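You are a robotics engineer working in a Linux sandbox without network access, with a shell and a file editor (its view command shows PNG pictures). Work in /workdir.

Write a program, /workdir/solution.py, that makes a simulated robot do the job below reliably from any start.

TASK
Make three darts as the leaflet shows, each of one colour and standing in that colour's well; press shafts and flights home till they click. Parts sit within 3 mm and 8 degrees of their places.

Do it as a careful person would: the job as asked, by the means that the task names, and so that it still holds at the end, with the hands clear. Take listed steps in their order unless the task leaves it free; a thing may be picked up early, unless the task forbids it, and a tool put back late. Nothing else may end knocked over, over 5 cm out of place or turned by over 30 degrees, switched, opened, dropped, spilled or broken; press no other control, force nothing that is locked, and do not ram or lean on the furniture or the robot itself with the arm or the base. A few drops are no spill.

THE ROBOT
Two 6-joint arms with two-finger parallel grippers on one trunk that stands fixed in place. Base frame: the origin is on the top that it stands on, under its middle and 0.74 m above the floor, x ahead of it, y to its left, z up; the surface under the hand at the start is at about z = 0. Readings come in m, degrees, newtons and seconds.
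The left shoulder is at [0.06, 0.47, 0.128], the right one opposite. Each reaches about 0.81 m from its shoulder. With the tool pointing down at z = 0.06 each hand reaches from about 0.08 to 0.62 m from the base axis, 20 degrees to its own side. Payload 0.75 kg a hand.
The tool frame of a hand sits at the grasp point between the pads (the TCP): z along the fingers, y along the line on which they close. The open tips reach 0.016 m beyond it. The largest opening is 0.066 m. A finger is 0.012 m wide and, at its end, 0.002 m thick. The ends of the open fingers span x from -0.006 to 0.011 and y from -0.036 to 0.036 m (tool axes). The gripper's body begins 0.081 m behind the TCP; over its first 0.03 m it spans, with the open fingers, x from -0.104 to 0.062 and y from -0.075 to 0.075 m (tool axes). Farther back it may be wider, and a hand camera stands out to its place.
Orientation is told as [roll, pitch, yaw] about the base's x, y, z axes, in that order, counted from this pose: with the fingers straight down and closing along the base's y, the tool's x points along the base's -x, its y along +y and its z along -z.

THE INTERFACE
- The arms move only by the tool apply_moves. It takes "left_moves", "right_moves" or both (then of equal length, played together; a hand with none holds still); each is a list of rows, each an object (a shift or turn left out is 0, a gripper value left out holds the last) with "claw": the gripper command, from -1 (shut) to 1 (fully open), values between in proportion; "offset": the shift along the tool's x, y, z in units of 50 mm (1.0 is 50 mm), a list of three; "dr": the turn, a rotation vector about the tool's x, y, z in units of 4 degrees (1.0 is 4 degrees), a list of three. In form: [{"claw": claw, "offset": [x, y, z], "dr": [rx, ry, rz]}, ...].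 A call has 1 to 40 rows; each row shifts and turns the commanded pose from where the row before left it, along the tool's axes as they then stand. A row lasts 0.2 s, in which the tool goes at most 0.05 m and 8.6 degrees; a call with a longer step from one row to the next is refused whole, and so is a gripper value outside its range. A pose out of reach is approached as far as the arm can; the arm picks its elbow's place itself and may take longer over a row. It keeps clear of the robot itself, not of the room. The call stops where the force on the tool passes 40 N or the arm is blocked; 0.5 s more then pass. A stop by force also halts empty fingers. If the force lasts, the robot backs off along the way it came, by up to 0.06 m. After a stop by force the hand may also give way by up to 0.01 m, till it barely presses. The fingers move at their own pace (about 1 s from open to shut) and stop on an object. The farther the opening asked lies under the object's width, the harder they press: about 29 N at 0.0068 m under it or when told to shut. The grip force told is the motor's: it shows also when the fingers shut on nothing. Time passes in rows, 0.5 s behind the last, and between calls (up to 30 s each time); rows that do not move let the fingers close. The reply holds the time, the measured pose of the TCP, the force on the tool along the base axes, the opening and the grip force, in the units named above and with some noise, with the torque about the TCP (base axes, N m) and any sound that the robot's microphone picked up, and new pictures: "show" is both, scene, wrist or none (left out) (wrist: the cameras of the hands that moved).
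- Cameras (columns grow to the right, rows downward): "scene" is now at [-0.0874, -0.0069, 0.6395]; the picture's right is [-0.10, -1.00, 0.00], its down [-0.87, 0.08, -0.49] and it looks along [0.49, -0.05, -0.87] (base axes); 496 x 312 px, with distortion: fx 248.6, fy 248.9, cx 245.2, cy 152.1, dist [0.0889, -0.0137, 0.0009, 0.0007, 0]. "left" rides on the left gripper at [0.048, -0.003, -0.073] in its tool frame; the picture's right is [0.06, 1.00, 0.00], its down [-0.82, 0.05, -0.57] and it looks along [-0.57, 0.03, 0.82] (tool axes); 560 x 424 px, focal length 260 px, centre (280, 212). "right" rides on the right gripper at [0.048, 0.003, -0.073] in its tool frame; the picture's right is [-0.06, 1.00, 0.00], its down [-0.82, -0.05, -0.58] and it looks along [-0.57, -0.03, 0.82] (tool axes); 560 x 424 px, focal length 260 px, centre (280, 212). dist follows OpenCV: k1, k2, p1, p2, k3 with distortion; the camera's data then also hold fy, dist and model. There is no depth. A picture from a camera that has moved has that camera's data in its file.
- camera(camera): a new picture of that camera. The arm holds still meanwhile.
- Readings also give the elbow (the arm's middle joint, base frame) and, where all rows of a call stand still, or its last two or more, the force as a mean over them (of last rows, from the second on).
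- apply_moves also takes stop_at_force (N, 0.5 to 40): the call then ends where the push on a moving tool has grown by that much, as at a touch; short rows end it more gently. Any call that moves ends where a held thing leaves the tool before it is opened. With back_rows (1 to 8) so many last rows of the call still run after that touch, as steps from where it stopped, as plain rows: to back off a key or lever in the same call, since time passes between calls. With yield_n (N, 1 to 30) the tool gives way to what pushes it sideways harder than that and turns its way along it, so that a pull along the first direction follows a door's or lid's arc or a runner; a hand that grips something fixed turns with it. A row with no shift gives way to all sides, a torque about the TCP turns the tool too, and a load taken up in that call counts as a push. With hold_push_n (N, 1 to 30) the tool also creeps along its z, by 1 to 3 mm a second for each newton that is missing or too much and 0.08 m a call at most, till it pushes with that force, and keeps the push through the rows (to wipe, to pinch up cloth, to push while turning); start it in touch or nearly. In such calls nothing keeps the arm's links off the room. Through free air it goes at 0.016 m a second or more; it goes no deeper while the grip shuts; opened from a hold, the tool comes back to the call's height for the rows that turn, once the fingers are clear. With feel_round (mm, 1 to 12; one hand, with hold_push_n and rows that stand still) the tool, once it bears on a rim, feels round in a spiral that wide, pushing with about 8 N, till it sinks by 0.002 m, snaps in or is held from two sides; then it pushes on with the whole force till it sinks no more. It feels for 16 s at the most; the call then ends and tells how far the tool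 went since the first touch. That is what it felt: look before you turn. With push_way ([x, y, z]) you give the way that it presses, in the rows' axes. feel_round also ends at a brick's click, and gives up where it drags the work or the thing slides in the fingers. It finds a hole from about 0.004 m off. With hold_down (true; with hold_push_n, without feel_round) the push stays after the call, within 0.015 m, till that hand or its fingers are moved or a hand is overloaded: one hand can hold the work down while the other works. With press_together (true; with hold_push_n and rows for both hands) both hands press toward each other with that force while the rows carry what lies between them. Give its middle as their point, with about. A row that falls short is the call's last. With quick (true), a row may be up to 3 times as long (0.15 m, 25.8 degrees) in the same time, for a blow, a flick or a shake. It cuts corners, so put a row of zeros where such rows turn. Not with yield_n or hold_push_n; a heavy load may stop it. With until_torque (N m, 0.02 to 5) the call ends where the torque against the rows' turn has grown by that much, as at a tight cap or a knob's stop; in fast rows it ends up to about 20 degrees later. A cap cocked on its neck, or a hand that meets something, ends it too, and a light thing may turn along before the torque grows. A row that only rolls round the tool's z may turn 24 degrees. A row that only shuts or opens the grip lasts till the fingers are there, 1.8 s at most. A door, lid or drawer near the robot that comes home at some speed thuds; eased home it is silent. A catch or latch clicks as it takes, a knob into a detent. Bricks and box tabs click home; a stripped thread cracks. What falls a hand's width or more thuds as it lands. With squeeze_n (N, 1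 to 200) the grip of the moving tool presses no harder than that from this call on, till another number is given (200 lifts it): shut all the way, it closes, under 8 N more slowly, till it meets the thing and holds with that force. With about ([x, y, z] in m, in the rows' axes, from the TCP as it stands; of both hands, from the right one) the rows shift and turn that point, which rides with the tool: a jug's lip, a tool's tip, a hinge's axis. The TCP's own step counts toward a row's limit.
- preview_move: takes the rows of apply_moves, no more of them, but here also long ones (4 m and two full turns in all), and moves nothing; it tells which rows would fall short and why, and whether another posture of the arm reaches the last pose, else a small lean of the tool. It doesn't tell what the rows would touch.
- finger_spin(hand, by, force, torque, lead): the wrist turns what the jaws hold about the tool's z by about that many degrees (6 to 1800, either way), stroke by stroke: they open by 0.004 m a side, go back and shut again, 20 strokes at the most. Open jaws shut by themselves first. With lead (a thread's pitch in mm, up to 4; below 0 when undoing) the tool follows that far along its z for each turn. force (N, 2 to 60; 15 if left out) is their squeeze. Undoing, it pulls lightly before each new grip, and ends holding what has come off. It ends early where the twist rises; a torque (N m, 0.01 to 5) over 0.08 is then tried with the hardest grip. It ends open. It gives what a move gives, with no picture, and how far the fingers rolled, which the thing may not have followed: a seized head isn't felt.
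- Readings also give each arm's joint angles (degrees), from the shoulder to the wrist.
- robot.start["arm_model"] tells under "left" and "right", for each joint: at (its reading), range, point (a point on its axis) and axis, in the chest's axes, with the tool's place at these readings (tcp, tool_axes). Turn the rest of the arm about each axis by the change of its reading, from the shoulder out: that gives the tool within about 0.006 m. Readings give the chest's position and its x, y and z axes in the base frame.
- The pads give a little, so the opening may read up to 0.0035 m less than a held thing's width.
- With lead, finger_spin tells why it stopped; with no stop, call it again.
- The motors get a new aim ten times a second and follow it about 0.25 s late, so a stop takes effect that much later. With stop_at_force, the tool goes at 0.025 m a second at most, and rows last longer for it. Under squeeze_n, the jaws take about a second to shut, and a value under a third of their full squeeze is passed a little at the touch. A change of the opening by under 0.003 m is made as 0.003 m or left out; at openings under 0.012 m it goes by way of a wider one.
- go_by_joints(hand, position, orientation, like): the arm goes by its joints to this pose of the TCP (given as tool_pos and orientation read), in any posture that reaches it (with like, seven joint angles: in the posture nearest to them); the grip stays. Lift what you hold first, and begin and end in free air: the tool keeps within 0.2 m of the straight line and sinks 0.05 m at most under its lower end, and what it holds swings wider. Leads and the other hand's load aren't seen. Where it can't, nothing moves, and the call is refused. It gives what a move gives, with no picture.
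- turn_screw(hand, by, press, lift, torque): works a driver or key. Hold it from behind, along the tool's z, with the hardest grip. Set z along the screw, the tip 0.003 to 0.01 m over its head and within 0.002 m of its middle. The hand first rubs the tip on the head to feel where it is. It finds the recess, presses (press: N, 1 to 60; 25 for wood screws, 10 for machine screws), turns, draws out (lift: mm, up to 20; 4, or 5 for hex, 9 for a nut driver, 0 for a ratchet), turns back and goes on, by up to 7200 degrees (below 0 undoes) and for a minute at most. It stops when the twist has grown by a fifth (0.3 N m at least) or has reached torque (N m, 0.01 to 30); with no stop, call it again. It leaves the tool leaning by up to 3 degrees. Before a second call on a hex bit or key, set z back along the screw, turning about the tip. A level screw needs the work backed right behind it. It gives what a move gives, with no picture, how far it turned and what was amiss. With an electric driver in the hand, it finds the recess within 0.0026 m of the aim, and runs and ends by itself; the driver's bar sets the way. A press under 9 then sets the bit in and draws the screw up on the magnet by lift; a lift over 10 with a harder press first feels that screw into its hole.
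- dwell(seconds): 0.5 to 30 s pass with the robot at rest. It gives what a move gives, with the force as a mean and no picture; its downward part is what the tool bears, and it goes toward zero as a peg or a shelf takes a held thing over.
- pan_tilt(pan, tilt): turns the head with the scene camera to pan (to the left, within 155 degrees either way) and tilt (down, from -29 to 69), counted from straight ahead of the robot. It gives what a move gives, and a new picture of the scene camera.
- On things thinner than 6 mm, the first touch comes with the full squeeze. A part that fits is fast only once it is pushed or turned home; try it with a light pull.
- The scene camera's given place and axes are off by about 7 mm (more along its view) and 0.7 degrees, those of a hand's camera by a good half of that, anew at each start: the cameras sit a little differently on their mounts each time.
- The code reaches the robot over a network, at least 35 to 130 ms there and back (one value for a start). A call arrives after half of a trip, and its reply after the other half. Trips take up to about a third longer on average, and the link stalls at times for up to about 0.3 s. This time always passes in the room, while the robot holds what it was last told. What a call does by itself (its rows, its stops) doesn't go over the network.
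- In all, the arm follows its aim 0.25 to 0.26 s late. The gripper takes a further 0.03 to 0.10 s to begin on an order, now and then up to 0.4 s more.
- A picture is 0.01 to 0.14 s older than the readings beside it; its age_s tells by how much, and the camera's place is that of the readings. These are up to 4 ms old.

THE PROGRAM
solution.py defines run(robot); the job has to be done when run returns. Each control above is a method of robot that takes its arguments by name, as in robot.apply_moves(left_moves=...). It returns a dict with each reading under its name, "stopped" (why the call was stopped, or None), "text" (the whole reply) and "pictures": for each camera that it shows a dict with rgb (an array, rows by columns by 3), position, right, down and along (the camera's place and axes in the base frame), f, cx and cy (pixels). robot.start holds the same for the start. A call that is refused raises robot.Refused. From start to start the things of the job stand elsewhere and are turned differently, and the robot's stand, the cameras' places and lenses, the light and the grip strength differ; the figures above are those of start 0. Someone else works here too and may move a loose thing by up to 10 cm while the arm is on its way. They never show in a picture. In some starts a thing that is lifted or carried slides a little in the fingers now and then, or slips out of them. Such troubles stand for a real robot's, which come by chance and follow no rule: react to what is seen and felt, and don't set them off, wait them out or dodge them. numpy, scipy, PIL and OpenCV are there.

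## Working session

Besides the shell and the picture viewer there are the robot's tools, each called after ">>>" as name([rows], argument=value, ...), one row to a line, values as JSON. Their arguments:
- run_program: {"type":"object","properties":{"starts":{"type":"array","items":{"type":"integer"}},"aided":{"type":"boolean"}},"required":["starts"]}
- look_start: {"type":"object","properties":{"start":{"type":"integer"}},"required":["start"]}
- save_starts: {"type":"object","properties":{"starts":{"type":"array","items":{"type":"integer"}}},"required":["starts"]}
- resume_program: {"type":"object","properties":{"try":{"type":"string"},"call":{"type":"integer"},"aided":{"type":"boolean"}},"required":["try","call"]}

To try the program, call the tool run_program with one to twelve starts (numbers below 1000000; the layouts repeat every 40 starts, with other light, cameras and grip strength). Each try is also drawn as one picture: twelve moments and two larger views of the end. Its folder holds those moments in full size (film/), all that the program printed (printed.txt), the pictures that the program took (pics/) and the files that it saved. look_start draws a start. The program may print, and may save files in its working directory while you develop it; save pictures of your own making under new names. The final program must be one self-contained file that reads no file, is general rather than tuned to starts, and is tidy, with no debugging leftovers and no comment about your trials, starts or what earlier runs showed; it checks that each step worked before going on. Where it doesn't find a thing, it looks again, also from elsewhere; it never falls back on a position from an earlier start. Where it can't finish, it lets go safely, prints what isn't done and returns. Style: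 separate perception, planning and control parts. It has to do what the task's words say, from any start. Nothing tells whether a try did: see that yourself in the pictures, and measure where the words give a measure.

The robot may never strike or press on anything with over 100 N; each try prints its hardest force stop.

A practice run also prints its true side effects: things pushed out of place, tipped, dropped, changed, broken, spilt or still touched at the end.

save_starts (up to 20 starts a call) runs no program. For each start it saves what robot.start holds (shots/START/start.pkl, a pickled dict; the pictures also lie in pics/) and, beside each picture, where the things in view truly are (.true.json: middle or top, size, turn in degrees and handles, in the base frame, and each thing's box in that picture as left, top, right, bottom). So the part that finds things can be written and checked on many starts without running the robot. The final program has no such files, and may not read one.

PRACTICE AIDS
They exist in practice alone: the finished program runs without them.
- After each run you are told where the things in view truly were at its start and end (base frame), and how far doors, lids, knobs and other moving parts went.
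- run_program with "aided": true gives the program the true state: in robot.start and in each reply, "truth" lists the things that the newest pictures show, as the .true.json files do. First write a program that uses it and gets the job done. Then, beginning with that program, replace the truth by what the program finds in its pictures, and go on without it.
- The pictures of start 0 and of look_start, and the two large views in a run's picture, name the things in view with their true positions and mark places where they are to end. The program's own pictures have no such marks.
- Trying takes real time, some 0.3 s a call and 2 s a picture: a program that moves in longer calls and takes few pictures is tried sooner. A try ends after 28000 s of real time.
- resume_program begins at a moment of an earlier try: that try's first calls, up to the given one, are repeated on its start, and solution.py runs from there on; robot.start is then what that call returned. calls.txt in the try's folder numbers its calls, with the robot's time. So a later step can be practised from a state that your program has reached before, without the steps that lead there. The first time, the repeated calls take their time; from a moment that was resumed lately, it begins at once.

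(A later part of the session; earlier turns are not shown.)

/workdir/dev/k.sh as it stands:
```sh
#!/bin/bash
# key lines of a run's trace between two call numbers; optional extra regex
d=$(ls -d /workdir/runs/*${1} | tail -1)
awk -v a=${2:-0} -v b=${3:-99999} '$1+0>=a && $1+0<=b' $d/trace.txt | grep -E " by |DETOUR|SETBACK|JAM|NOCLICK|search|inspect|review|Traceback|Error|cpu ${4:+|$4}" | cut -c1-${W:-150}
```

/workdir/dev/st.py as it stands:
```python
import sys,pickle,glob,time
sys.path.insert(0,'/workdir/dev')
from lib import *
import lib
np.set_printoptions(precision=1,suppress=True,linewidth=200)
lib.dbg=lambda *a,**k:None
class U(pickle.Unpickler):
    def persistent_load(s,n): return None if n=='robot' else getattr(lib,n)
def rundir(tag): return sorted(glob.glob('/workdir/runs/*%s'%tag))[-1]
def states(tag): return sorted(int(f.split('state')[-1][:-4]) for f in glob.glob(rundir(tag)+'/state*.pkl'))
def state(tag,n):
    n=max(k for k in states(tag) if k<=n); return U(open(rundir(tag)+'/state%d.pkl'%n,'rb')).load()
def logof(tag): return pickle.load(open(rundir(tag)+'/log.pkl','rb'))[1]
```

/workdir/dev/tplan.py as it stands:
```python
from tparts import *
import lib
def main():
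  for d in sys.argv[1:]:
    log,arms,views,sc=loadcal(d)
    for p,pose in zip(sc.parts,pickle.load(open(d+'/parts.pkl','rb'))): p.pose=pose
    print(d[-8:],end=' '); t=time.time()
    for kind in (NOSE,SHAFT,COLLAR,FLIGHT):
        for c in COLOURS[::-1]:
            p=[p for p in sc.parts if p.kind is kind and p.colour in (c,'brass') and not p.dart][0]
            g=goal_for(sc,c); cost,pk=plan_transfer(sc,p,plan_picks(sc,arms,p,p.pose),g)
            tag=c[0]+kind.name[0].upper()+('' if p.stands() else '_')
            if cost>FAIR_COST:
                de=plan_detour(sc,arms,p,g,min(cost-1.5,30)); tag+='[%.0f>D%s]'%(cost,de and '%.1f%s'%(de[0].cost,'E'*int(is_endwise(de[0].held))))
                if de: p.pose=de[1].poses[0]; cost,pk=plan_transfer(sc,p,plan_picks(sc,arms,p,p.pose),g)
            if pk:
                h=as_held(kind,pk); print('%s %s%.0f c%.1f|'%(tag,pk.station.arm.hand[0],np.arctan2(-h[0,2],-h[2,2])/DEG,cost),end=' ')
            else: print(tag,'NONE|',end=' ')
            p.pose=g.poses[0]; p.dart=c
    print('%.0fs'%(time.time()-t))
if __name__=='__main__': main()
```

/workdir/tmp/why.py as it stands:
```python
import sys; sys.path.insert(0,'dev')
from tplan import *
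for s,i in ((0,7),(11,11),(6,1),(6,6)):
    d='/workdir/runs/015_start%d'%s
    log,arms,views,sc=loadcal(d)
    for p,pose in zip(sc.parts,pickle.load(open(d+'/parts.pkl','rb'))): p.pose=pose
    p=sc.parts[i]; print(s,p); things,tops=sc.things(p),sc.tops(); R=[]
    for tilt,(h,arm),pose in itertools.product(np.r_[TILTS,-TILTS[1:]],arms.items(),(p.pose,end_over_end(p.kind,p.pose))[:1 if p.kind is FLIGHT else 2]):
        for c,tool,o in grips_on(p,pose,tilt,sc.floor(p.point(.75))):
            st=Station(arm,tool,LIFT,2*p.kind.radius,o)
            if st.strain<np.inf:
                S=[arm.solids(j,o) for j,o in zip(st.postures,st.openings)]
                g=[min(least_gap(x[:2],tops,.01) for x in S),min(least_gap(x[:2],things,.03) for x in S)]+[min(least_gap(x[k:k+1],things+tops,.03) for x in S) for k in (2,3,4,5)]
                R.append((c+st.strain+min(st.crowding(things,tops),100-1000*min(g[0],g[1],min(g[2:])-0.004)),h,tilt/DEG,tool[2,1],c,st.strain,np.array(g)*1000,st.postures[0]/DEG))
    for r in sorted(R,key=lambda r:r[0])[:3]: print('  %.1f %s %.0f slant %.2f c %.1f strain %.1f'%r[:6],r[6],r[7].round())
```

```bash
cd /workdir; cat src/45_calibration.py; cat src/30_things.py
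```

```text
# =============================================================================
# Perception: the furniture, and the arms' calibration by it
# =============================================================================

def ring_pixels(view):
    """The middles of the stand's three painted rings in a picture, or None."""
    spots = [[], [], []]
    for colour, found in zip(COLOURS, spots):
        for blob in view.blobs(colour, least=30, level=0.1):
            outline = cv2.convexHull(blob.astype(np.int32))
            filled = cv2.moments(outline)
            if filled['m00'] > 0.9 * len(blob):
                pixel = np.array([filled['m10'], filled['m01']]) / filled['m00']
                middle = view.at_height(pixel, STAND_TOP)
                radii = [np.linalg.norm(view.at_height(rim, STAND_TOP) - middle) for rim in outline[:, 0]]
                if min(radii) > 0.45 * max(radii):
                    found.append((pixel, middle, np.mean(radii) / RING_RADIUS))
    spacing = np.linalg.norm(WELL_PLACES['red'])
    for trio in itertools.product(*spots):
        pixels, (red, blue, green), sizes = map(np.array, zip(*trio))
        scale = np.linalg.norm(red - green) / (2 * spacing)
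        if (0.6 < scale < 1.6 and np.abs(sizes / scale - 1).max() < 0.3
                and np.linalg.norm((red + green) / 2 - blue) < 0.15 * spacing * scale):
            return pixels
    return None


def stand_from_rings(view, pixels):
    red, blue, green = (view.at_height(pixel, STAND_TOP) for pixel in pixels)
    return flat_pose(*blue[:2], yaw_of(red - green) - 90 * DEG)


def ring_middles(view, stand, pixels):
    """Sets the rings' middles against the model's, in the form of edges."""
    points = np.repeat(carry(stand, np.array(list(WELL_PLACES.values())) + Z * STAND_TOP), 2, axis=0)
    normals = np.tile(np.eye(2), (3, 1))
    offsets = ((np.repeat(pixels, 2, axis=0) - view.project(points)[0]) * normals).sum(1)
    return Edges(normals, view.motion_rows(points, normals), np.full(6, 9.0), offsets, np.ones(6, bool))


def stand_edges(view, stand, reach, things=()):
    """Edges of the stand's top and of its rings, where these things do not hide them."""
    found = [find_edges(view, STAND.at(stand), 'wood', reach, hiders=things, floor=8 * MM)]
    for colour, place in WELL_PLACES.items():
        for ring in (RING, RING_HOLE):
            found.append(find_edges(view, ring.at(stand @ shift(place)), colour, min(reach, 4),
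                                    hollow=ring is RING_HOLE, hiders=things))
    return [edges for edges in found if edges]


def board_edges(view, board, reach, hiders):
    edges = find_edges(view, BOARD.at(board), 'wood', reach, hiders=hiders, floor=BOARD_TOP - 0.2 * MM)
    return [edges] if edges else []


def finger_edges(view, reach):
    """Edges of the camera's own two fingertips."""
    found = []
    for side in FINGERS:
        finger = view.tools[view.hand] @ shift(Y * side * view.openings[view.hand] / 2)
        corners = carry(finger, FINGERTIP_RIM * (1, side, 1))
        points = np.linspace(corners[:-1], corners[1:], 10)[2:-3].reshape(-1, 3)
        along = np.tile(unit(np.diff(view.project(corners)[0], axis=0)), (5, 1))
        normals = side * along[:, ::-1] * (-1, 1)
        offsets, seen = edge_offsets(view, view.project(points)[0], normals, 'dark', reach)
        found.append(Edges(normals, view.motion_rows(points, normals), np.full(15, 0.3), offsets, seen))
    return found


def adjust(arms, views, furniture, sightings, tolerance):
    """One joint correction of the arms' errors and the furniture's poses; returns the new poses.

    Each sighting is a view, the index of a piece of furniture (None for the
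    camera's own fingers) and a list of edges.
    """
    count = len(ARM_ERROR_SPREAD)
    first_view = 2 * count + 3 * len(furniture)
    spread = np.r_[ARM_ERROR_SPREAD, ARM_ERROR_SPREAD, [0.1] * 3 * len(furniture),
                   [0.1 * MM, 0.1 * MM, 0.1 * MM, 0.03 * DEG, 0.03 * DEG, 0.03 * DEG] * len(views)]
    state = np.zeros(len(spread))
    state[:2 * count] = np.concatenate([arms[hand].error for hand in HANDS])
    rows, offsets, weights = [], [], []
    for view, index, found in sightings:
        arm, back = arms[view.hand], invert(view.pose)
        motion = np.zeros((6, len(spread)))
        for k, probe in enumerate(np.eye(count) * 1e-6):
            if index is not None or k >= count - 6:
                moved = arm.camera_pose(view.joints[view.hand], arm.error + probe)
                motion[:, HANDS.index(view.hand) * count + k] = -twist_of(moved @ back) / 1e-6
        if index is not None:
            motion[:, 2 * count + 3 * index + np.arange(3)] = twist_map(furniture[index])[:, (0, 1, 5)]
            motion[:, first_view + 6 * views.index(view) + np.arange(6)] = twist_map(view.pose)
        for edges in found:
            rows.append(edges.rows[edges.found] @ motion)
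            offsets.append(edges.offsets[edges.found])
            weights.append(edges.weights[edges.found])
    if not rows:
        return furniture
    step, _ = robust_step(np.vstack(rows), np.concatenate(offsets), np.concatenate(weights), state, spread, tolerance)
    for i, hand in enumerate(HANDS):
        arms[hand].error += step[i * count:(i + 1) * count]
    for view in views:
        view.place(arms)
    return [pose @ flat_pose(*move) for pose, move in zip(furniture, step[2 * count:first_view].reshape(-1, 3))]


def find_boards(views, stand):
    """Finds a board on either side of the robot in a map of wood-coloured places."""
    cell = 4 * MM
    xs, ys = np.arange(-0.1, 0.75, cell), np.arange(-0.75, 0.75, cell)
    grid = np.stack([*np.meshgrid(xs, ys, indexing='ij'), np.full((len(xs), len(ys)), BOARD_TOP)], -1)
    votes, seen = np.zeros(grid.shape[:2]), np.zeros(grid.shape[:2])
    for view in views:
        pixels, depth = view.project(grid)
        rgb = view.sample(np.clip(pixels, -9, 999))
        clear = view.frames(pixels) & (depth > 0.05) & (rgb.max(2) > 70)
        votes += clear * (2 * likeness('wood', rgb) - 1)
        seen += clear
    wood = (votes / np.maximum(seen, 1)).astype(np.float32)
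    wood[STAND.at(stand).distance(grid.reshape(-1, 3)).reshape(wood.shape) < 0.015] = 0
    around = np.stack(np.meshgrid(*[np.arange(-55, 56) * cell] * 2, indexing='ij'), -1)
    best = {}
    for yaw in np.arange(-24, 25, 1.5) * DEG:
        beyond = (np.abs(around @ turn(Z * yaw)[:2, :2]) - BOARD_SIZE / 2).max(-1)
        kernel = np.where(np.abs(beyond) < 0.025, -np.sign(beyond), 0).astype(np.float32)
        match = cv2.filter2D(wood, -1, kernel, borderType=cv2.BORDER_CONSTANT)
        for side in (1, -1):
            scores = np.where(grid[..., 1] * side > 0.1, match, -np.inf)
            at = np.unravel_index(scores.argmax(), scores.shape)
            if side not in best or scores[at] > best[side][0]:
                best[side] = scores[at], flat_pose(*grid[at][:2], yaw)
    return [best[1][1], best[-1][1]]


def find_furniture(arms, views):
    """Rough poses of the stand and the two boards, or None. The arms are roughly calibrated on the way."""
    rings = [(view, pixels) for view in views if (pixels := ring_pixels(view)) is not None]
    if {view.hand for view, _ in rings} != set(HANDS):
        return None
    guesses = [stand_from_rings(view, pixels) for view, pixels in rings]
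    stand = min(guesses, key=lambda a: sum(np.linalg.norm(a - b) for b in guesses))
    rings = [ring for ring, guess in zip(rings, guesses) if np.linalg.norm((guess - stand)[:, 3]) < 0.16]
    for tolerance in (20, 6, 2):
        sightings = [(view, 0, [ring_middles(view, stand, pixels)]) for view, pixels in rings]
        stand, = adjust(arms, views, [stand], sightings, tolerance)
    for reach in (10, 5, 3):
        sightings = [(view, 0, stand_edges(view, stand, reach)) for view, _ in rings]
        stand, = adjust(arms, views, [stand], sightings, reach / 5)
    return [stand] + find_boards(views, stand)


def borne_out(sightings, index):
    """The share of a piece of furniture's outline that the pictures show where it should be."""
    found = [edges for _, i, some in sightings if i == index for edges in some]
    return (sum(edges.weights @ (edges.found & (np.abs(edges.offsets) < 1.2)) for edges in found)
            / (sum(edges.weights.sum() for edges in found) + 10))


def calibrate(arms, views, earlier=None):
    """Calibrates both arms by the stand and the boards; returns the scene, or None if they are not found.

    They are looked for where an earlier scene has them, or else anywhere.
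    """
    for view in views:
        view.place(arms)
    furniture = [earlier.stand, *earlier.boards] if earlier else find_furniture(arms, views)
    if furniture is None:
        return None
    things = earlier.things() if earlier else []
    for reach in (14, 8, 4, 3, 2):
        hiders = [STAND.at(furniture[0]), RACK.at(furniture[1])]
        sightings = [(view, 0, stand_edges(view, furniture[0], reach, things)) for view in views]
        sightings += [(view, i, board_edges(view, furniture[i], reach, hiders)) for view in views for i in (1, 2)]
        sightings += [(view, None, finger_edges(view, reach)) for view in views]
        furniture = adjust(arms, views, furniture, sightings, reach / 5)
    dbg('  borne out', [round(borne_out(sightings, i), 2) for i in range(3)])
    return Scene(furniture[0], furniture[1:]) if min(borne_out(sightings, i) for i in range(3)) > 0.4 else None


# =============================================================================
# The things of the job
# =============================================================================

STAND_TOP, BOARD_TOP, RACK_TOP = 32 * MM, 8.5 * MM, 33 * MM
RACK_FLOOR = 11 * MM
WELL_PLACES = dict(zip(COLOURS, np.outer([75, 0, -75], Y) * MM))
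RACK_HOLES = box((60,), (-65, 0, 65), (0,)) + Z * RACK_FLOOR
RING_RADIUS, RING_INNER_RADIUS = 17.7 * MM, 11.35 * MM

STAND = Solid(box((-40, 40), (-115, 115), (0, STAND_TOP / MM)))
RING = Solid(cylinder(RING_RADIUS, STAND_TOP - 0.05 * MM, STAND_TOP, sides=36))
RING_HOLE = Solid(cylinder(RING_INNER_RADIUS, STAND_TOP - 0.05 * MM, STAND_TOP, sides=36))
BOARD_SIZE = np.array([300, 220]) * MM
BOARD = Solid(box((-150, 150), (-110, 110), (0, BOARD_TOP / MM)), spacing=6 * MM)
RACK = Solid(box((45, 75), (-90, 90), (0, RACK_TOP / MM)))
PINS = Solid(*(cylinder(2.8 * MM, 0, 21 * MM, sides=6) + place
               for place in box((48, -61), (-65, 0, 65), (0,))))
TABLE = Solid(box((-500, 900), (-900, 900), (-100, 0)), spacing=9)
# The leaflet and the room's corner, seen from midway between the two boards.
LEAFLET = Solid(np.vstack([box((149, 344), (-213, 213), (0,)),
                           box((320, 344), (-213, 213), (266,))]), spacing=8 * MM)
WALLS = Solid(box((375, 900), (-900, 900), (0, 900)), box((-900, 900), (620, 900), (0, 900)),
              spacing=9)
# The head's mast and the feet of the arms, with the room that the robot keeps from them.
TRUNK = [Solid(cylinder(0.052, 0, 0.11, sides=12), cylinder(0.032, 0, 0.7, sides=8), spacing=15 * MM),
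         *(Solid(cylinder(0.11, 0, 0.086, sides=16), cylinder(0.08, 0, 0.19, sides=12),
                 spacing=15 * MM).at(shift(Arm(hand).shoulder * (1, 1, 0))) for hand in HANDS)]


def disc(radius, height):
    return Solid(cylinder(radius, height - 0.02 * MM, height + 0.02 * MM))


class Kind:
    """The shape of a kind of part: a cylinder, maybe with fins, and with holes at its ends (0 or 1).

    The fingertips hold it no lower than `lowest_grip`. `body` is the piece of the
    cylinder that shows its colour.
    """

    def __init__(self, name, radius, length, lowest_grip=0.0, fins=(), holes=(), bore=MM, rim=None, body=None):
        self.name, self.radius, self.length = name, radius, length
        self.lowest_grip, self.holes, self.rim = lowest_grip, holes, rim or radius
        self.spins = np.arange(0, 120 if fins else 1, 30) * DEG       # turns about its axis that look different
        self.fins = [Solid(fin, spacing=2 * MM) for fin in fins]
        self.solid = Solid(cylinder(radius, 0, length), *fins, spacing=2 * MM)
        self.painted = self.solid if body is None else Solid(body, spacing=2 * MM)
        self.mouths = {end: disc(bore, abs(end * length - 0.4 * MM)) for end in holes}
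        self.rims = {end: disc(self.rim, end * length) for end in holes}


FIN = np.array([(r, y, z) for r, z in ((5, 2.1), (16.7, 14.9), (19, 33.2), (5, 30.4))
                for y in (-0.6, 0.6)]) * MM
PLUG = 12 * MM      # the dark lower end of a shaft
WELL = Kind('well', RING_RADIUS, 0.05 * MM)     # seen by its painted ring
NOSE = Kind('nose', 8.7 * MM, 28 * MM, 13 * MM, holes=(1,), bore=3.35 * MM, rim=8 * MM,
            body=np.vstack([circle(7.7 * MM, 0), cylinder(8.65 * MM, MM, 27 * MM), circle(8 * MM, 28 * MM)]))
SHAFT = Kind('shaft', 3 * MM, 120 * MM, 96 * MM, body=cylinder(3 * MM, PLUG, 120 * MM))
COLLAR = Kind('collar', 7.25 * MM, 10.5 * MM, 1.8 * MM, holes=(0, 1), bore=3.7 * MM)
FLIGHT = Kind('flight', 5.75 * MM, 52 * MM, 37 * MM,
              fins=[carry(turn(Z * angle * DEG), FIN) for angle in (0, 120, 240)])

# The leaflet's order. Each kind goes into or over another, and this far past its top.
STEPS = {NOSE: (WELL, 10 * MM), SHAFT: (NOSE, 14 * MM), COLLAR: (SHAFT, 106 * MM), FLIGHT: (SHAFT, 16 * MM)}


def end_over_end(kind, pose):
    return pose @ shift(Z * kind.length) @ turn(Y * np.pi)


@dataclass(eq=False)
class Part:
    """A part and what is known of it."""
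    kind: Kind
    colour: str
    pose: np.ndarray = None     # None while it is carried or missing
    last: np.ndarray = None     # the point where a missing part was last
    dart: str = None            # the dart it has become part of
    views: list = field(default_factory=list)       # the best pictures of it as it is now
    inspected: bool = False     # whether it has had a close look as it is now
    unclicked: bool = False     # whether it is in its socket but was not heard to click
    hand: str = None            # the hand that carries it
    held: np.ndarray = None     # its pose in that hand's tool frame

    def __str__(self):
        return f'{self.colour} {self.kind.name}'

    def lose(self, point):
        self.pose = self.dart = self.hand = None
        self.last, self.views, self.inspected = point, [], False

    def solid(self):
        return self.kind.solid.at(self.pose)

    def stands(self):
        return abs(self.pose[2, 2]) > 0.8

    def point(self, share):
        """A point on the axis: 0 is the lower end and 1 the upper."""
        return carry(self.pose, Z * share * self.kind.length)


class Scene:
    """Where the furniture and the parts are."""

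    def __init__(self, stand, boards):
        self.stand = stand
        self.boards = boards        # poses of the shafts' board and the flights' board
        self.parts = [Part(kind, 'brass' if kind is COLLAR else colour)
                      for kind in STEPS for colour in COLOURS]
        left, right = (board[:3, 3] for board in boards)
        middle = flat_pose(*(left + right)[:2] / 2, yaw_of(left - right) - 90 * DEG)
        self.leaflet = LEAFLET.at(middle)
        self.fixtures = [RACK.at(boards[0]), PINS.at(boards[1]), self.leaflet, WALLS.at(middle), *TRUNK]

    def well(self, colour):
        return Part(WELL, colour, self.stand @ shift(WELL_PLACES[colour] + Z * STAND_TOP), dart=colour)

    def take_over(self, earlier):
        """Carries the darts of an earlier scene over; they go along with their stand."""
        for part, before in zip(self.parts, earlier.parts):
            part.last = before.last if before.pose is None else before.point(0.5)
            if before.dart:
                part.dart, part.unclicked = before.dart, before.unclicked
                part.pose = self.stand @ invert(earlier.stand) @ before.pose

    def missing(self):
        return [part for part in self.parts if part.pose is None and not part.hand]

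    def tops(self, sunk=0.0):
        """The flat things that parts may rest on."""
        placed = zip((STAND, TABLE, BOARD, BOARD), (self.stand, np.eye(4), *self.boards))
        return [solid.at(shift(-Z * sunk) @ pose) for solid, pose in placed]

    def others(self, part=None):
        return [other for other in self.parts if other is not part and other.pose is not None]

    def things(self, part=None):
        """Everything that stands on the tops, save one part."""
        return self.fixtures + [other.solid() for other in self.others(part)]

    def floor(self, point):
        """The height of the top that lies under a point."""
        for solid, pose in zip((STAND, BOARD, BOARD), (self.stand, *self.boards)):
            if solid.distance(carry(invert(pose), [(point[0], point[1], MM)]))[0] < 0:
                return STAND_TOP if solid is STAND else BOARD_TOP
        return 0.0

    def fitted(self, dart, kind):
        """A dart's part of some kind, or None while it has none."""
        if kind is WELL:
            return self.well(dart)
        return next((part for part in self.parts if part.dart == dart and part.kind is kind), None)

    def wanted(self, dart):
        """The kind of part that a dart needs next, or None once it is whole."""
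        return next((kind for kind in STEPS if not self.fitted(dart, kind)), None)

    def seat(self, dart):
        """Where a dart's next part belongs: upright, under the mouth of what takes it."""
        host, depth = STEPS[self.wanted(dart)]
        return shift(self.fitted(dart, host).point(1) - Z * depth)
```

```bash
cd /workdir/dev; ./py audit.py 041_start160 041_start17{1..9} 041_start180 041_start212 2>&1 | cut -c1-260 | tail -50; cat why.py; ./py why.py 041_start171 568 flight blue 2>&1 | tail -20
```

```text
tart160 OK F16 DET3 EAS2 | |  334 482.8 SETBACK red collar the brass collar is not where it was 
tart171 BAD F16 FRE12 sur8 | stand@64-71:30 |  71 97.2 SETBACK green nose the green well is not seen where it should be   79 103.2 SETBACK green nose the green well is not seen where it should be   568 802.7 SETBACK blue flight no hand can get at the blue flig
tart172 OK F19 DET2 EAS3 | blue nose@82-85:101 |  85 108.3 SETBACK blue nose the blue nose is not where it was 
tart173 OK F18 DET1 EAS1 | |
tart174 OK F19 EAS1 | green flight@412-416:55 |  279 394.0 SETBACK green collar the right hand finds no clear way   416 604.3 SETBACK green flight the green flight is not where it was 
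tart175 OK F18 DET1 EAS1 | |
tart176 OK F20 DET2 EAS3 | |
tart177 OK F19 DET2 EAS2 | green nose@56-60:85 |  60 77.8 SETBACK green nose the green nose is not where it was   536 823.0 SETBACK red flight the red flight is not where it was 
tart178 OK F16 EAS2 | |
tart179 OK F19 DET4 EAS1 | blue nose@107-110:79 |  110 155.2 SETBACK blue nose the blue nose is not where it was 
tart180 OK F16 EAS1 | |
tart212 OK F18 DET2 EAS2 | |
# why.py tag call kind colour : which grips nearly work
from st import *
job=state(sys.argv[1],int(sys.argv[2]))[0]; sc=job.scene; kind=getattr(lib,sys.argv[3].upper())
p=[p for p in sc.parts if p.kind is kind and not p.dart and p.colour==sys.argv[4]][0]
print('at',p.point(.5)/MM,'axis',p.pose[:3,2],'stand frame',carry(invert(sc.stand),p.point(.5))/MM,'gap',least_gap([p.solid()],sc.tops()[:1],.2)/MM,least_gap([p.solid()],sc.things(p),.2)/MM)
t=time.time(); print('picks',[(round(k.cost,1),k.station.arm.hand) for k in plan_picks(sc,job.arms,p,p.pose,any_end=True)],'%.1fs'%(time.time()-t))
t=time.time(); sh=plan_shove(sc,job.arms,p); print('shove',sh and (sh[0].arm.hand,(sh[1].tool-sh[0].tool)[:3,3]/MM,sh[0].tool[:3,2]),'%.1fs'%(time.time()-t))
if len(sys.argv)>5:
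  pose=grounded(sc,kind,p.pose); things,tops=sc.things(p),sc.tops()
  floors = {sc.floor(carry(pose, Z * 0.75 * kind.length) + aside) for aside in circle(18 * MM, 0, 12)}
  def show(name,grips):
    best=[]; n=0
    for (cost,tool,op),arm in itertools.product(list(grips),job.arms.values()):
        n+=1; st=Station(arm,tool,LIFT,width_of(kind,invert(tool)@pose),op)
        if st.strain<np.inf:
            so=[arm.solids(j,o) for j,o in zip(st.postures,st.openings)]
            best.append(tuple(round(float(x)/MM,1) for x in (min(least_gap(s[:2],tops,.02) for s in so),min(least_gap(s[:2],things,.02) for s in so),min(least_gap(s[2:],things+tops,.05) for s in so)-.004)))
    print(name,n,len(best),sorted(best,key=lambda b:-min(b))[:2])
  for tilt in np.r_[TILTS[:7],-TILTS[1:7]]: show('side %.0f'%(tilt/DEG),side_grips(kind,pose,floors,tilt))
at [ 160.5 -114.9   17.1] axis [ 0.3 -1.   0.1] stand frame [-66.7 -73.9  17.1] gap 7.534463373584058 25.362463800526065
picks [] 0.9s
shove None 3.3s
```

```bash
cd /workdir/dev; ./py why.py 041_start171 568 flight blue v 2>&1 | tail -14; ls ../runs/041_start171 | head -20; W=200 ./k.sh 041_start171 1 600 | cut -c1-200 | head -50
```

```text
shove None 3.2s
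side 0 88 34 [(-13.6, 20.0, -14.0), (-15.5, 20.0, -14.0)]
side 12 88 18 [(-11.0, 18.7, -23.2), (-10.2, 20.0, -23.2)]
side 24 44 10 [(-15.9, 15.6, -45.1), (-15.0, 18.1, -45.7)]
side 34 44 12 [(-12.0, 19.3, -20.9), (-10.1, 20.0, -20.9)]
side 44 44 14 [(-8.5, 20.0, -3.6), (-8.8, 20.0, -0.3)]
side 54 44 14 [(-6.2, 20.0, 8.0), (-7.0, 20.0, 8.0)]
side 64 44 16 [(-5.2, 18.4, -2.4), (-3.9, 20.0, -5.4)]
side -12 88 28 [(-11.5, 17.3, -8.5), (-11.6, 19.5, -8.4)]
side -24 44 10 [(-10.3, 15.4, -7.8), (-10.6, 13.2, -7.8)]
side -34 44 12 [(-10.5, 15.5, -2.5), (-10.6, 20.0, 6.6)]
side -44 44 16 [(-5.0, 20.0, 3.7), (-5.6, 20.0, 3.7)]
side -54 44 14 [(-4.7, 20.0, -4.5), (-5.5, 20.0, -4.5)]
side -64 44 16 [(-1.8, 20.0, -5.4), (-0.8, 20.0, -5.4)]
calls.txt
film
film.png
log.pkl
pics
printed.txt
solution.py
state208.pkl
state230.pkl
state238.pkl
state259.pkl
state271.pkl
state290.pkl
state298.pkl
state332.pkl
state343.pkl
state370.pkl
state383.pkl
state408.pkl
state418.pkl
  56  61.5 green nose by left cost 0.0 tilt 24.00
  71  97.2 SETBACK green nose the green well is not seen where it should be 
  79 103.2 SETBACK green nose the green well is not seen where it should be 
  92 117.0   search green nose [148.4  49.2  25. ] 1 [148.7  49.   14.1] None
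 208 249.4 green nose by right cost 0.0 tilt 12.00
 241 312.8   inspect blue nose (array([ 0., -1.,  0.]), np.float64(1.1465525899153166)) | err [ 1.   0.5 -0.4] t90
 241 312.8 blue nose by right cost 1.1 tilt 64.00
 271 356.4   inspect blue nose (array([0., 0., 1.]), np.float64(1.2)) | err [ 1.3 -0.1  0.1] t0
 271 356.4 red nose by left cost 0.0 tilt 0.00
 298 399.5 green shaft by left cost 1.0 tilt 34.00
 343 466.1 blue shaft by left cost 0.4 tilt 12.00
 383 519.4 red shaft by left cost 0.3 tilt 0.00
 418 568.4 brass collar by right cost 1.6 tilt 44.00
 453 628.5 brass collar by right cost 2.1 tilt 0.00
 492 689.1 brass collar by right cost 2.2 tilt 12.00
 529 744.1 green flight by right cost 3.3 tilt 44.00
 568 802.7 blue flight FREE by 
 568 802.7 SETBACK blue flight no hand can get at the blue flight 
 570 809.5 blue flight FREE by 
 570 809.5 SETBACK blue flight no hand can get at the blue flight 
```

```bash
cd /workdir/dev; cat st.py; cat tile.py; cat tcover.py; ./py tile.py 041_start171 3 569 570 571 572 573 574 2>&1 | tail -3
```

```text
import sys,pickle,glob,time
sys.path.insert(0,'/workdir/dev')
from lib import *
import lib
np.set_printoptions(precision=1,suppress=True,linewidth=200)
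lib.dbg=lambda *a,**k:None
class U(pickle.Unpickler):
    def persistent_load(s,n): return None if n=='robot' else getattr(lib,n)
def rundir(tag): return sorted(glob.glob('/workdir/runs/*%s'%tag))[-1]
def states(tag): return sorted(int(f.split('state')[-1][:-4]) for f in glob.glob(rundir(tag)+'/state*.pkl'))
def state(tag,n):
    n=max(k for k in states(tag) if k<=n); return U(open(rundir(tag)+'/state%d.pkl'%n,'rb')).load()
def logof(tag): return pickle.load(open(rundir(tag)+'/log.pkl','rb'))[1]
# tile.py tag cols call ... : the debug tiles of those calls -> tmp/a.png
import sys,glob,re,cv2,numpy as np
d=sorted(glob.glob('/workdir/runs/*%s'%sys.argv[1]))[-1]; cols=int(sys.argv[2]); want=set(map(int,sys.argv[3:]))
T=[]
for k in range(len(glob.glob(d+'/tiles*.png'))):
    im=cv2.imread(d+'/tiles%d.png'%k); T+=[im[y:y+220,x:x+220] for y in range(0,len(im),220) for x in range(0,1760,220)]
calls=list(map(int,open(d+'/tiles.txt').read().split()))
T=[t for t,c in zip(T,calls) if c in want]; T+=[T[0]*0]*(-len(T)%cols)
cv2.imwrite('/workdir/tmp/a.png',np.vstack([np.hstack(T[i:i+cols]) for i in range(0,len(T),cols)]))
from st import *
import time
kinds=sys.argv[1].split(','); N=int(sys.argv[2]); seed=int(sys.argv[3]) if len(sys.argv)>3 else 0
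rng=np.random.default_rng(seed)
tags=['031_start13','031_start9','031_start10','031_start3']
J={}
for tag in tags:
    for n in states(tag):
        s=state(tag,n)
        if len(s)>1: continue
        job=s[0]; w=[job.scene.wanted(d) for d in COLOURS]
        for kind in STEPS:
            if w[1] is kind and w[0] is kind and w[2] is not kind and not any(p.hand for p in job.scene.parts): J.setdefault((tag,kind.name),job)
def attempt(job,part,kind):
    scene=job.scene; goal=goal_for(scene,'blue'); log=[]
    for left in (2,1,0):
        cost,pick=plan_transfer(scene,part,plan_picks(scene,job.arms,part,part.pose),goal)
        detour=left and cost>FAIR_COST and plan_detour(scene,job.arms,part,goal,min(cost-1.5,WORST_COST))
        if detour: log.append('D%.0f'%detour[0].cost); part.pose=detour[1].poses[0]
        elif pick: return cost,log
        else:
            t=time.time(); picks=plan_picks(scene,job.arms,part,part.pose,any_end=True)
            sh=plan_shove(scene,job.arms,part)
            return np.inf,log+['F99','picks %d'%len(picks),sh and ('shove',sh[0].arm.hand,(sh[1].tool-sh[0].tool)[:3,3]/MM,sh[0].tool[:3,2]),'%.0fs'%(time.time()-t)]
for name in kinds:
    kind=getattr(lib,name.upper()); res=[]; skipped=0; t0=time.time()
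    while len(res)<N:
        job=J[tags[rng.integers(len(tags))],name]; scene=job.scene
        for a in job.arms.values(): a.barred=[]
        part=[p for p in scene.parts if p.kind is kind and not p.dart and p.colour in ('blue','brass')][0]
        xy=np.array([rng.uniform(0.13,0.52),rng.uniform(-0.53,0.5),0]); xy=carry(scene.boards[1],rng.uniform(-1,1,3)*(0.125,0.085,0)) if sys.argv[4:]==['board'] else xy; xy[2]=scene.floor(xy)
        turns=resting_turns(kind); standing=kind.holes and rng.random()<0.3
        if kind is FLIGHT: t=turn(Z*rng.uniform(0,6.3))@turn(Y*85*DEG)@turn(Z*rng.choice([0,60])*DEG)
        else: t=turns[-1-rng.integers(2 if kind is NOSE else 1)] if standing else turn(Z*rng.uniform(0,6.3))@turn(Y*90*DEG)
        pose=shift(-Z*0.5*MM)@resting_goal(kind,[t],xy).poses[0]; sol=kind.solid.at(pose)
        if xy[2]>0.02 or len({scene.floor(p) for p in sol.points})>1: continue
        near=least_gap([sol],scene.things(part)+scene.tops()[:1],.2)
        if near<0.003 or sys.argv[4:]==['near'] and near>0.025: skipped+=near>0.025; continue
        keep=part.pose; part.pose=pose; t1=time.time()
        cost,log=attempt(job,part,kind); part.pose=keep
        res.append(cost)
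        if cost>12 or (log and float(log[0][1:])>12): print(name,'at',xy/MM,'axis',pose[:3,2],'cost %.0f'%cost,log,'%.0fs'%(time.time()-t1),'near: stand %.0f things %.0f'%(least_gap([sol],scene.tops()[:1],.2)/MM,least_gap([sol],scene.things(part),.2)/MM),flush=True)
    res=np.array(res); print(name,'fail',np.isinf(res).sum(),'of',N,'(+%d far)'%skipped,'%.0fs'%(time.time()-t0),flush=True)
    T=[t for t,c in zip(T,calls) if c in want]; T+=[T[0]*0]*(-len(T)%cols)
                                                    ~^^^
IndexError: list index out of range
```

View /workdir/runs/041_start171/film.png

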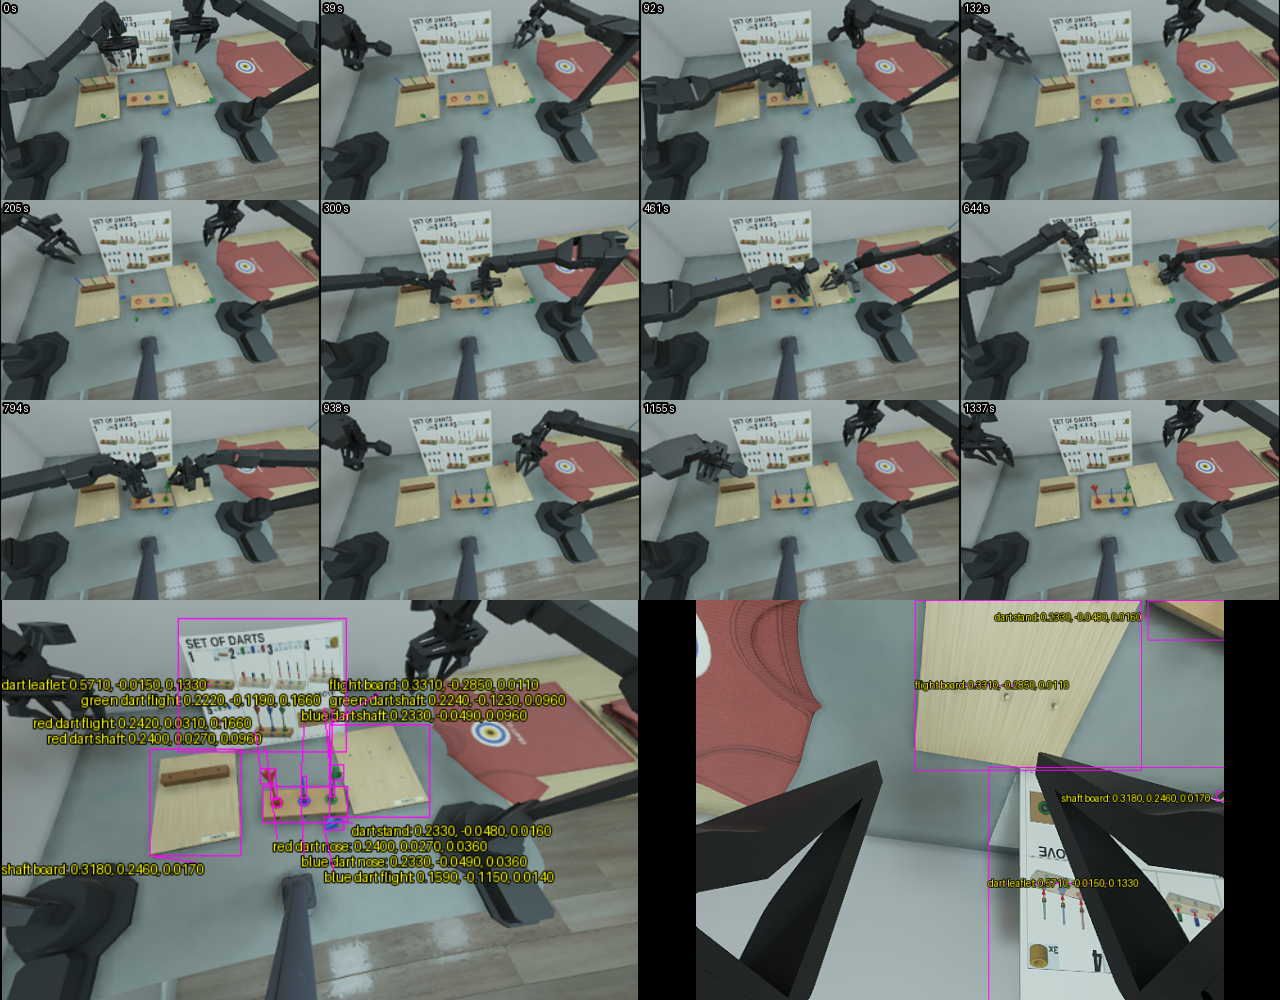

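```bash
cd /workdir/dev; cat audit.py; grep -n "borne" ../runs/041_start171/trace.txt | head -12; ls ../runs | wc -l; ls ../runs | cut -d_ -f1 | uniq -c | tr '\n' ' '
```

```text
# audit.py tags : end state from the last truths, events, and things that moved away from the hands (aided runs)
from st import *
import re
for tag in sys.argv[1:]:
    log=logof(tag); L=open(rundir(tag)+'/trace.txt').read().split('\n'); last={}; col=[]; moves=[]; fmax=0
    for i,(n,k,r) in enumerate(log):
        if 'left_tool_pos' not in r: continue
        fmax=max(fmax,*(np.linalg.norm(r[h+'_contact_force']) for h in HANDS))
        T=r.get('truth',[]) if k.get('show') else []
        for t in T:
            c=np.array(t['centre'])
            if 'collar' in t['name']: continue
            if t['name'] in last:
                j,c0,t0=last[t['name']]
                d=np.linalg.norm(c-c0)
                held=any(x[2][h+'_grip_force']>2 and min(np.linalg.norm(x[2][h+'_tool_pos']-p) for p in (c,c0))<0.075 for x in log[max(j-1,0):i+1] if 'left_tool_pos' in x[2] for h in HANDS)
                if d>0.0035 and not held: moves.append('%s@%d-%d:%.0f'%(t['name'].replace('dart ',''),j+1,i+1,d/MM))
            last[t['name']]=(i,c,t.get('tilt'))
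        c=[np.array(t['centre']) for t in T if 'collar' in t['name']]
        if len(c)==3: col=c
    ok=len(col)==3
    for d in COLOURS:
        n,s,f=(last['%s dart %s'%(d,k)][1] for k in ('nose','shaft','flight'))
        ok&=abs(n[2]-.036)<.0011 and abs(s[2]-.096)<.0011 and abs(f[2]-.166)<.0011 and any(np.linalg.norm(c-n-(0,0,.02))<.0025 for c in col) and all(last['%s dart %s'%(d,k)][2]<=2 for k in ('nose','shaft','flight'))
    cnt={w:sum(w in l for l in L) for w in ('DETOUR','FREE','JAM','NOCLICK','EASED','TOUCH','entered?','survey')}
    print(tag[-7:],'OK' if ok else 'BAD','F%.0f'%fmax,' '.join('%s%d'%(w[:3],c) for w,c in cnt.items() if c-(w=='survey')),'|',*moves,'|',*[re.sub(r' +',' ',l)[:75] for l in L if 'SETBACK' in l][:4])
1:  56  61.5   borne out [np.float64(0.71), np.float64(0.95), np.float64(0.86)]
54: 150 184.1   borne out [np.float64(0.29), np.float64(0.96), np.float64(0.86)]
75: 208 249.4   borne out [np.float64(0.75), np.float64(0.97), np.float64(0.87)]
523: 627 880.3   borne out [np.float64(0.73), np.float64(0.97), np.float64(0.92)]
550: 686 956.5   borne out [np.float64(0.74), np.float64(0.97), np.float64(0.93)]
577: 745 1033.5   borne out [np.float64(0.73), np.float64(0.98), np.float64(0.93)]
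604: 804 1111.0   borne out [np.float64(0.73), np.float64(0.97), np.float64(0.92)]
631: 863 1190.3   borne out [np.float64(0.73), np.float64(0.97), np.float64(0.88)]
658: 922 1269.7   borne out [np.float64(0.74), np.float64(0.97), np.float64(0.92)]
68
      6 031       6 033      10 034      12 037      10 038       6 039       6 040      12 041 
```

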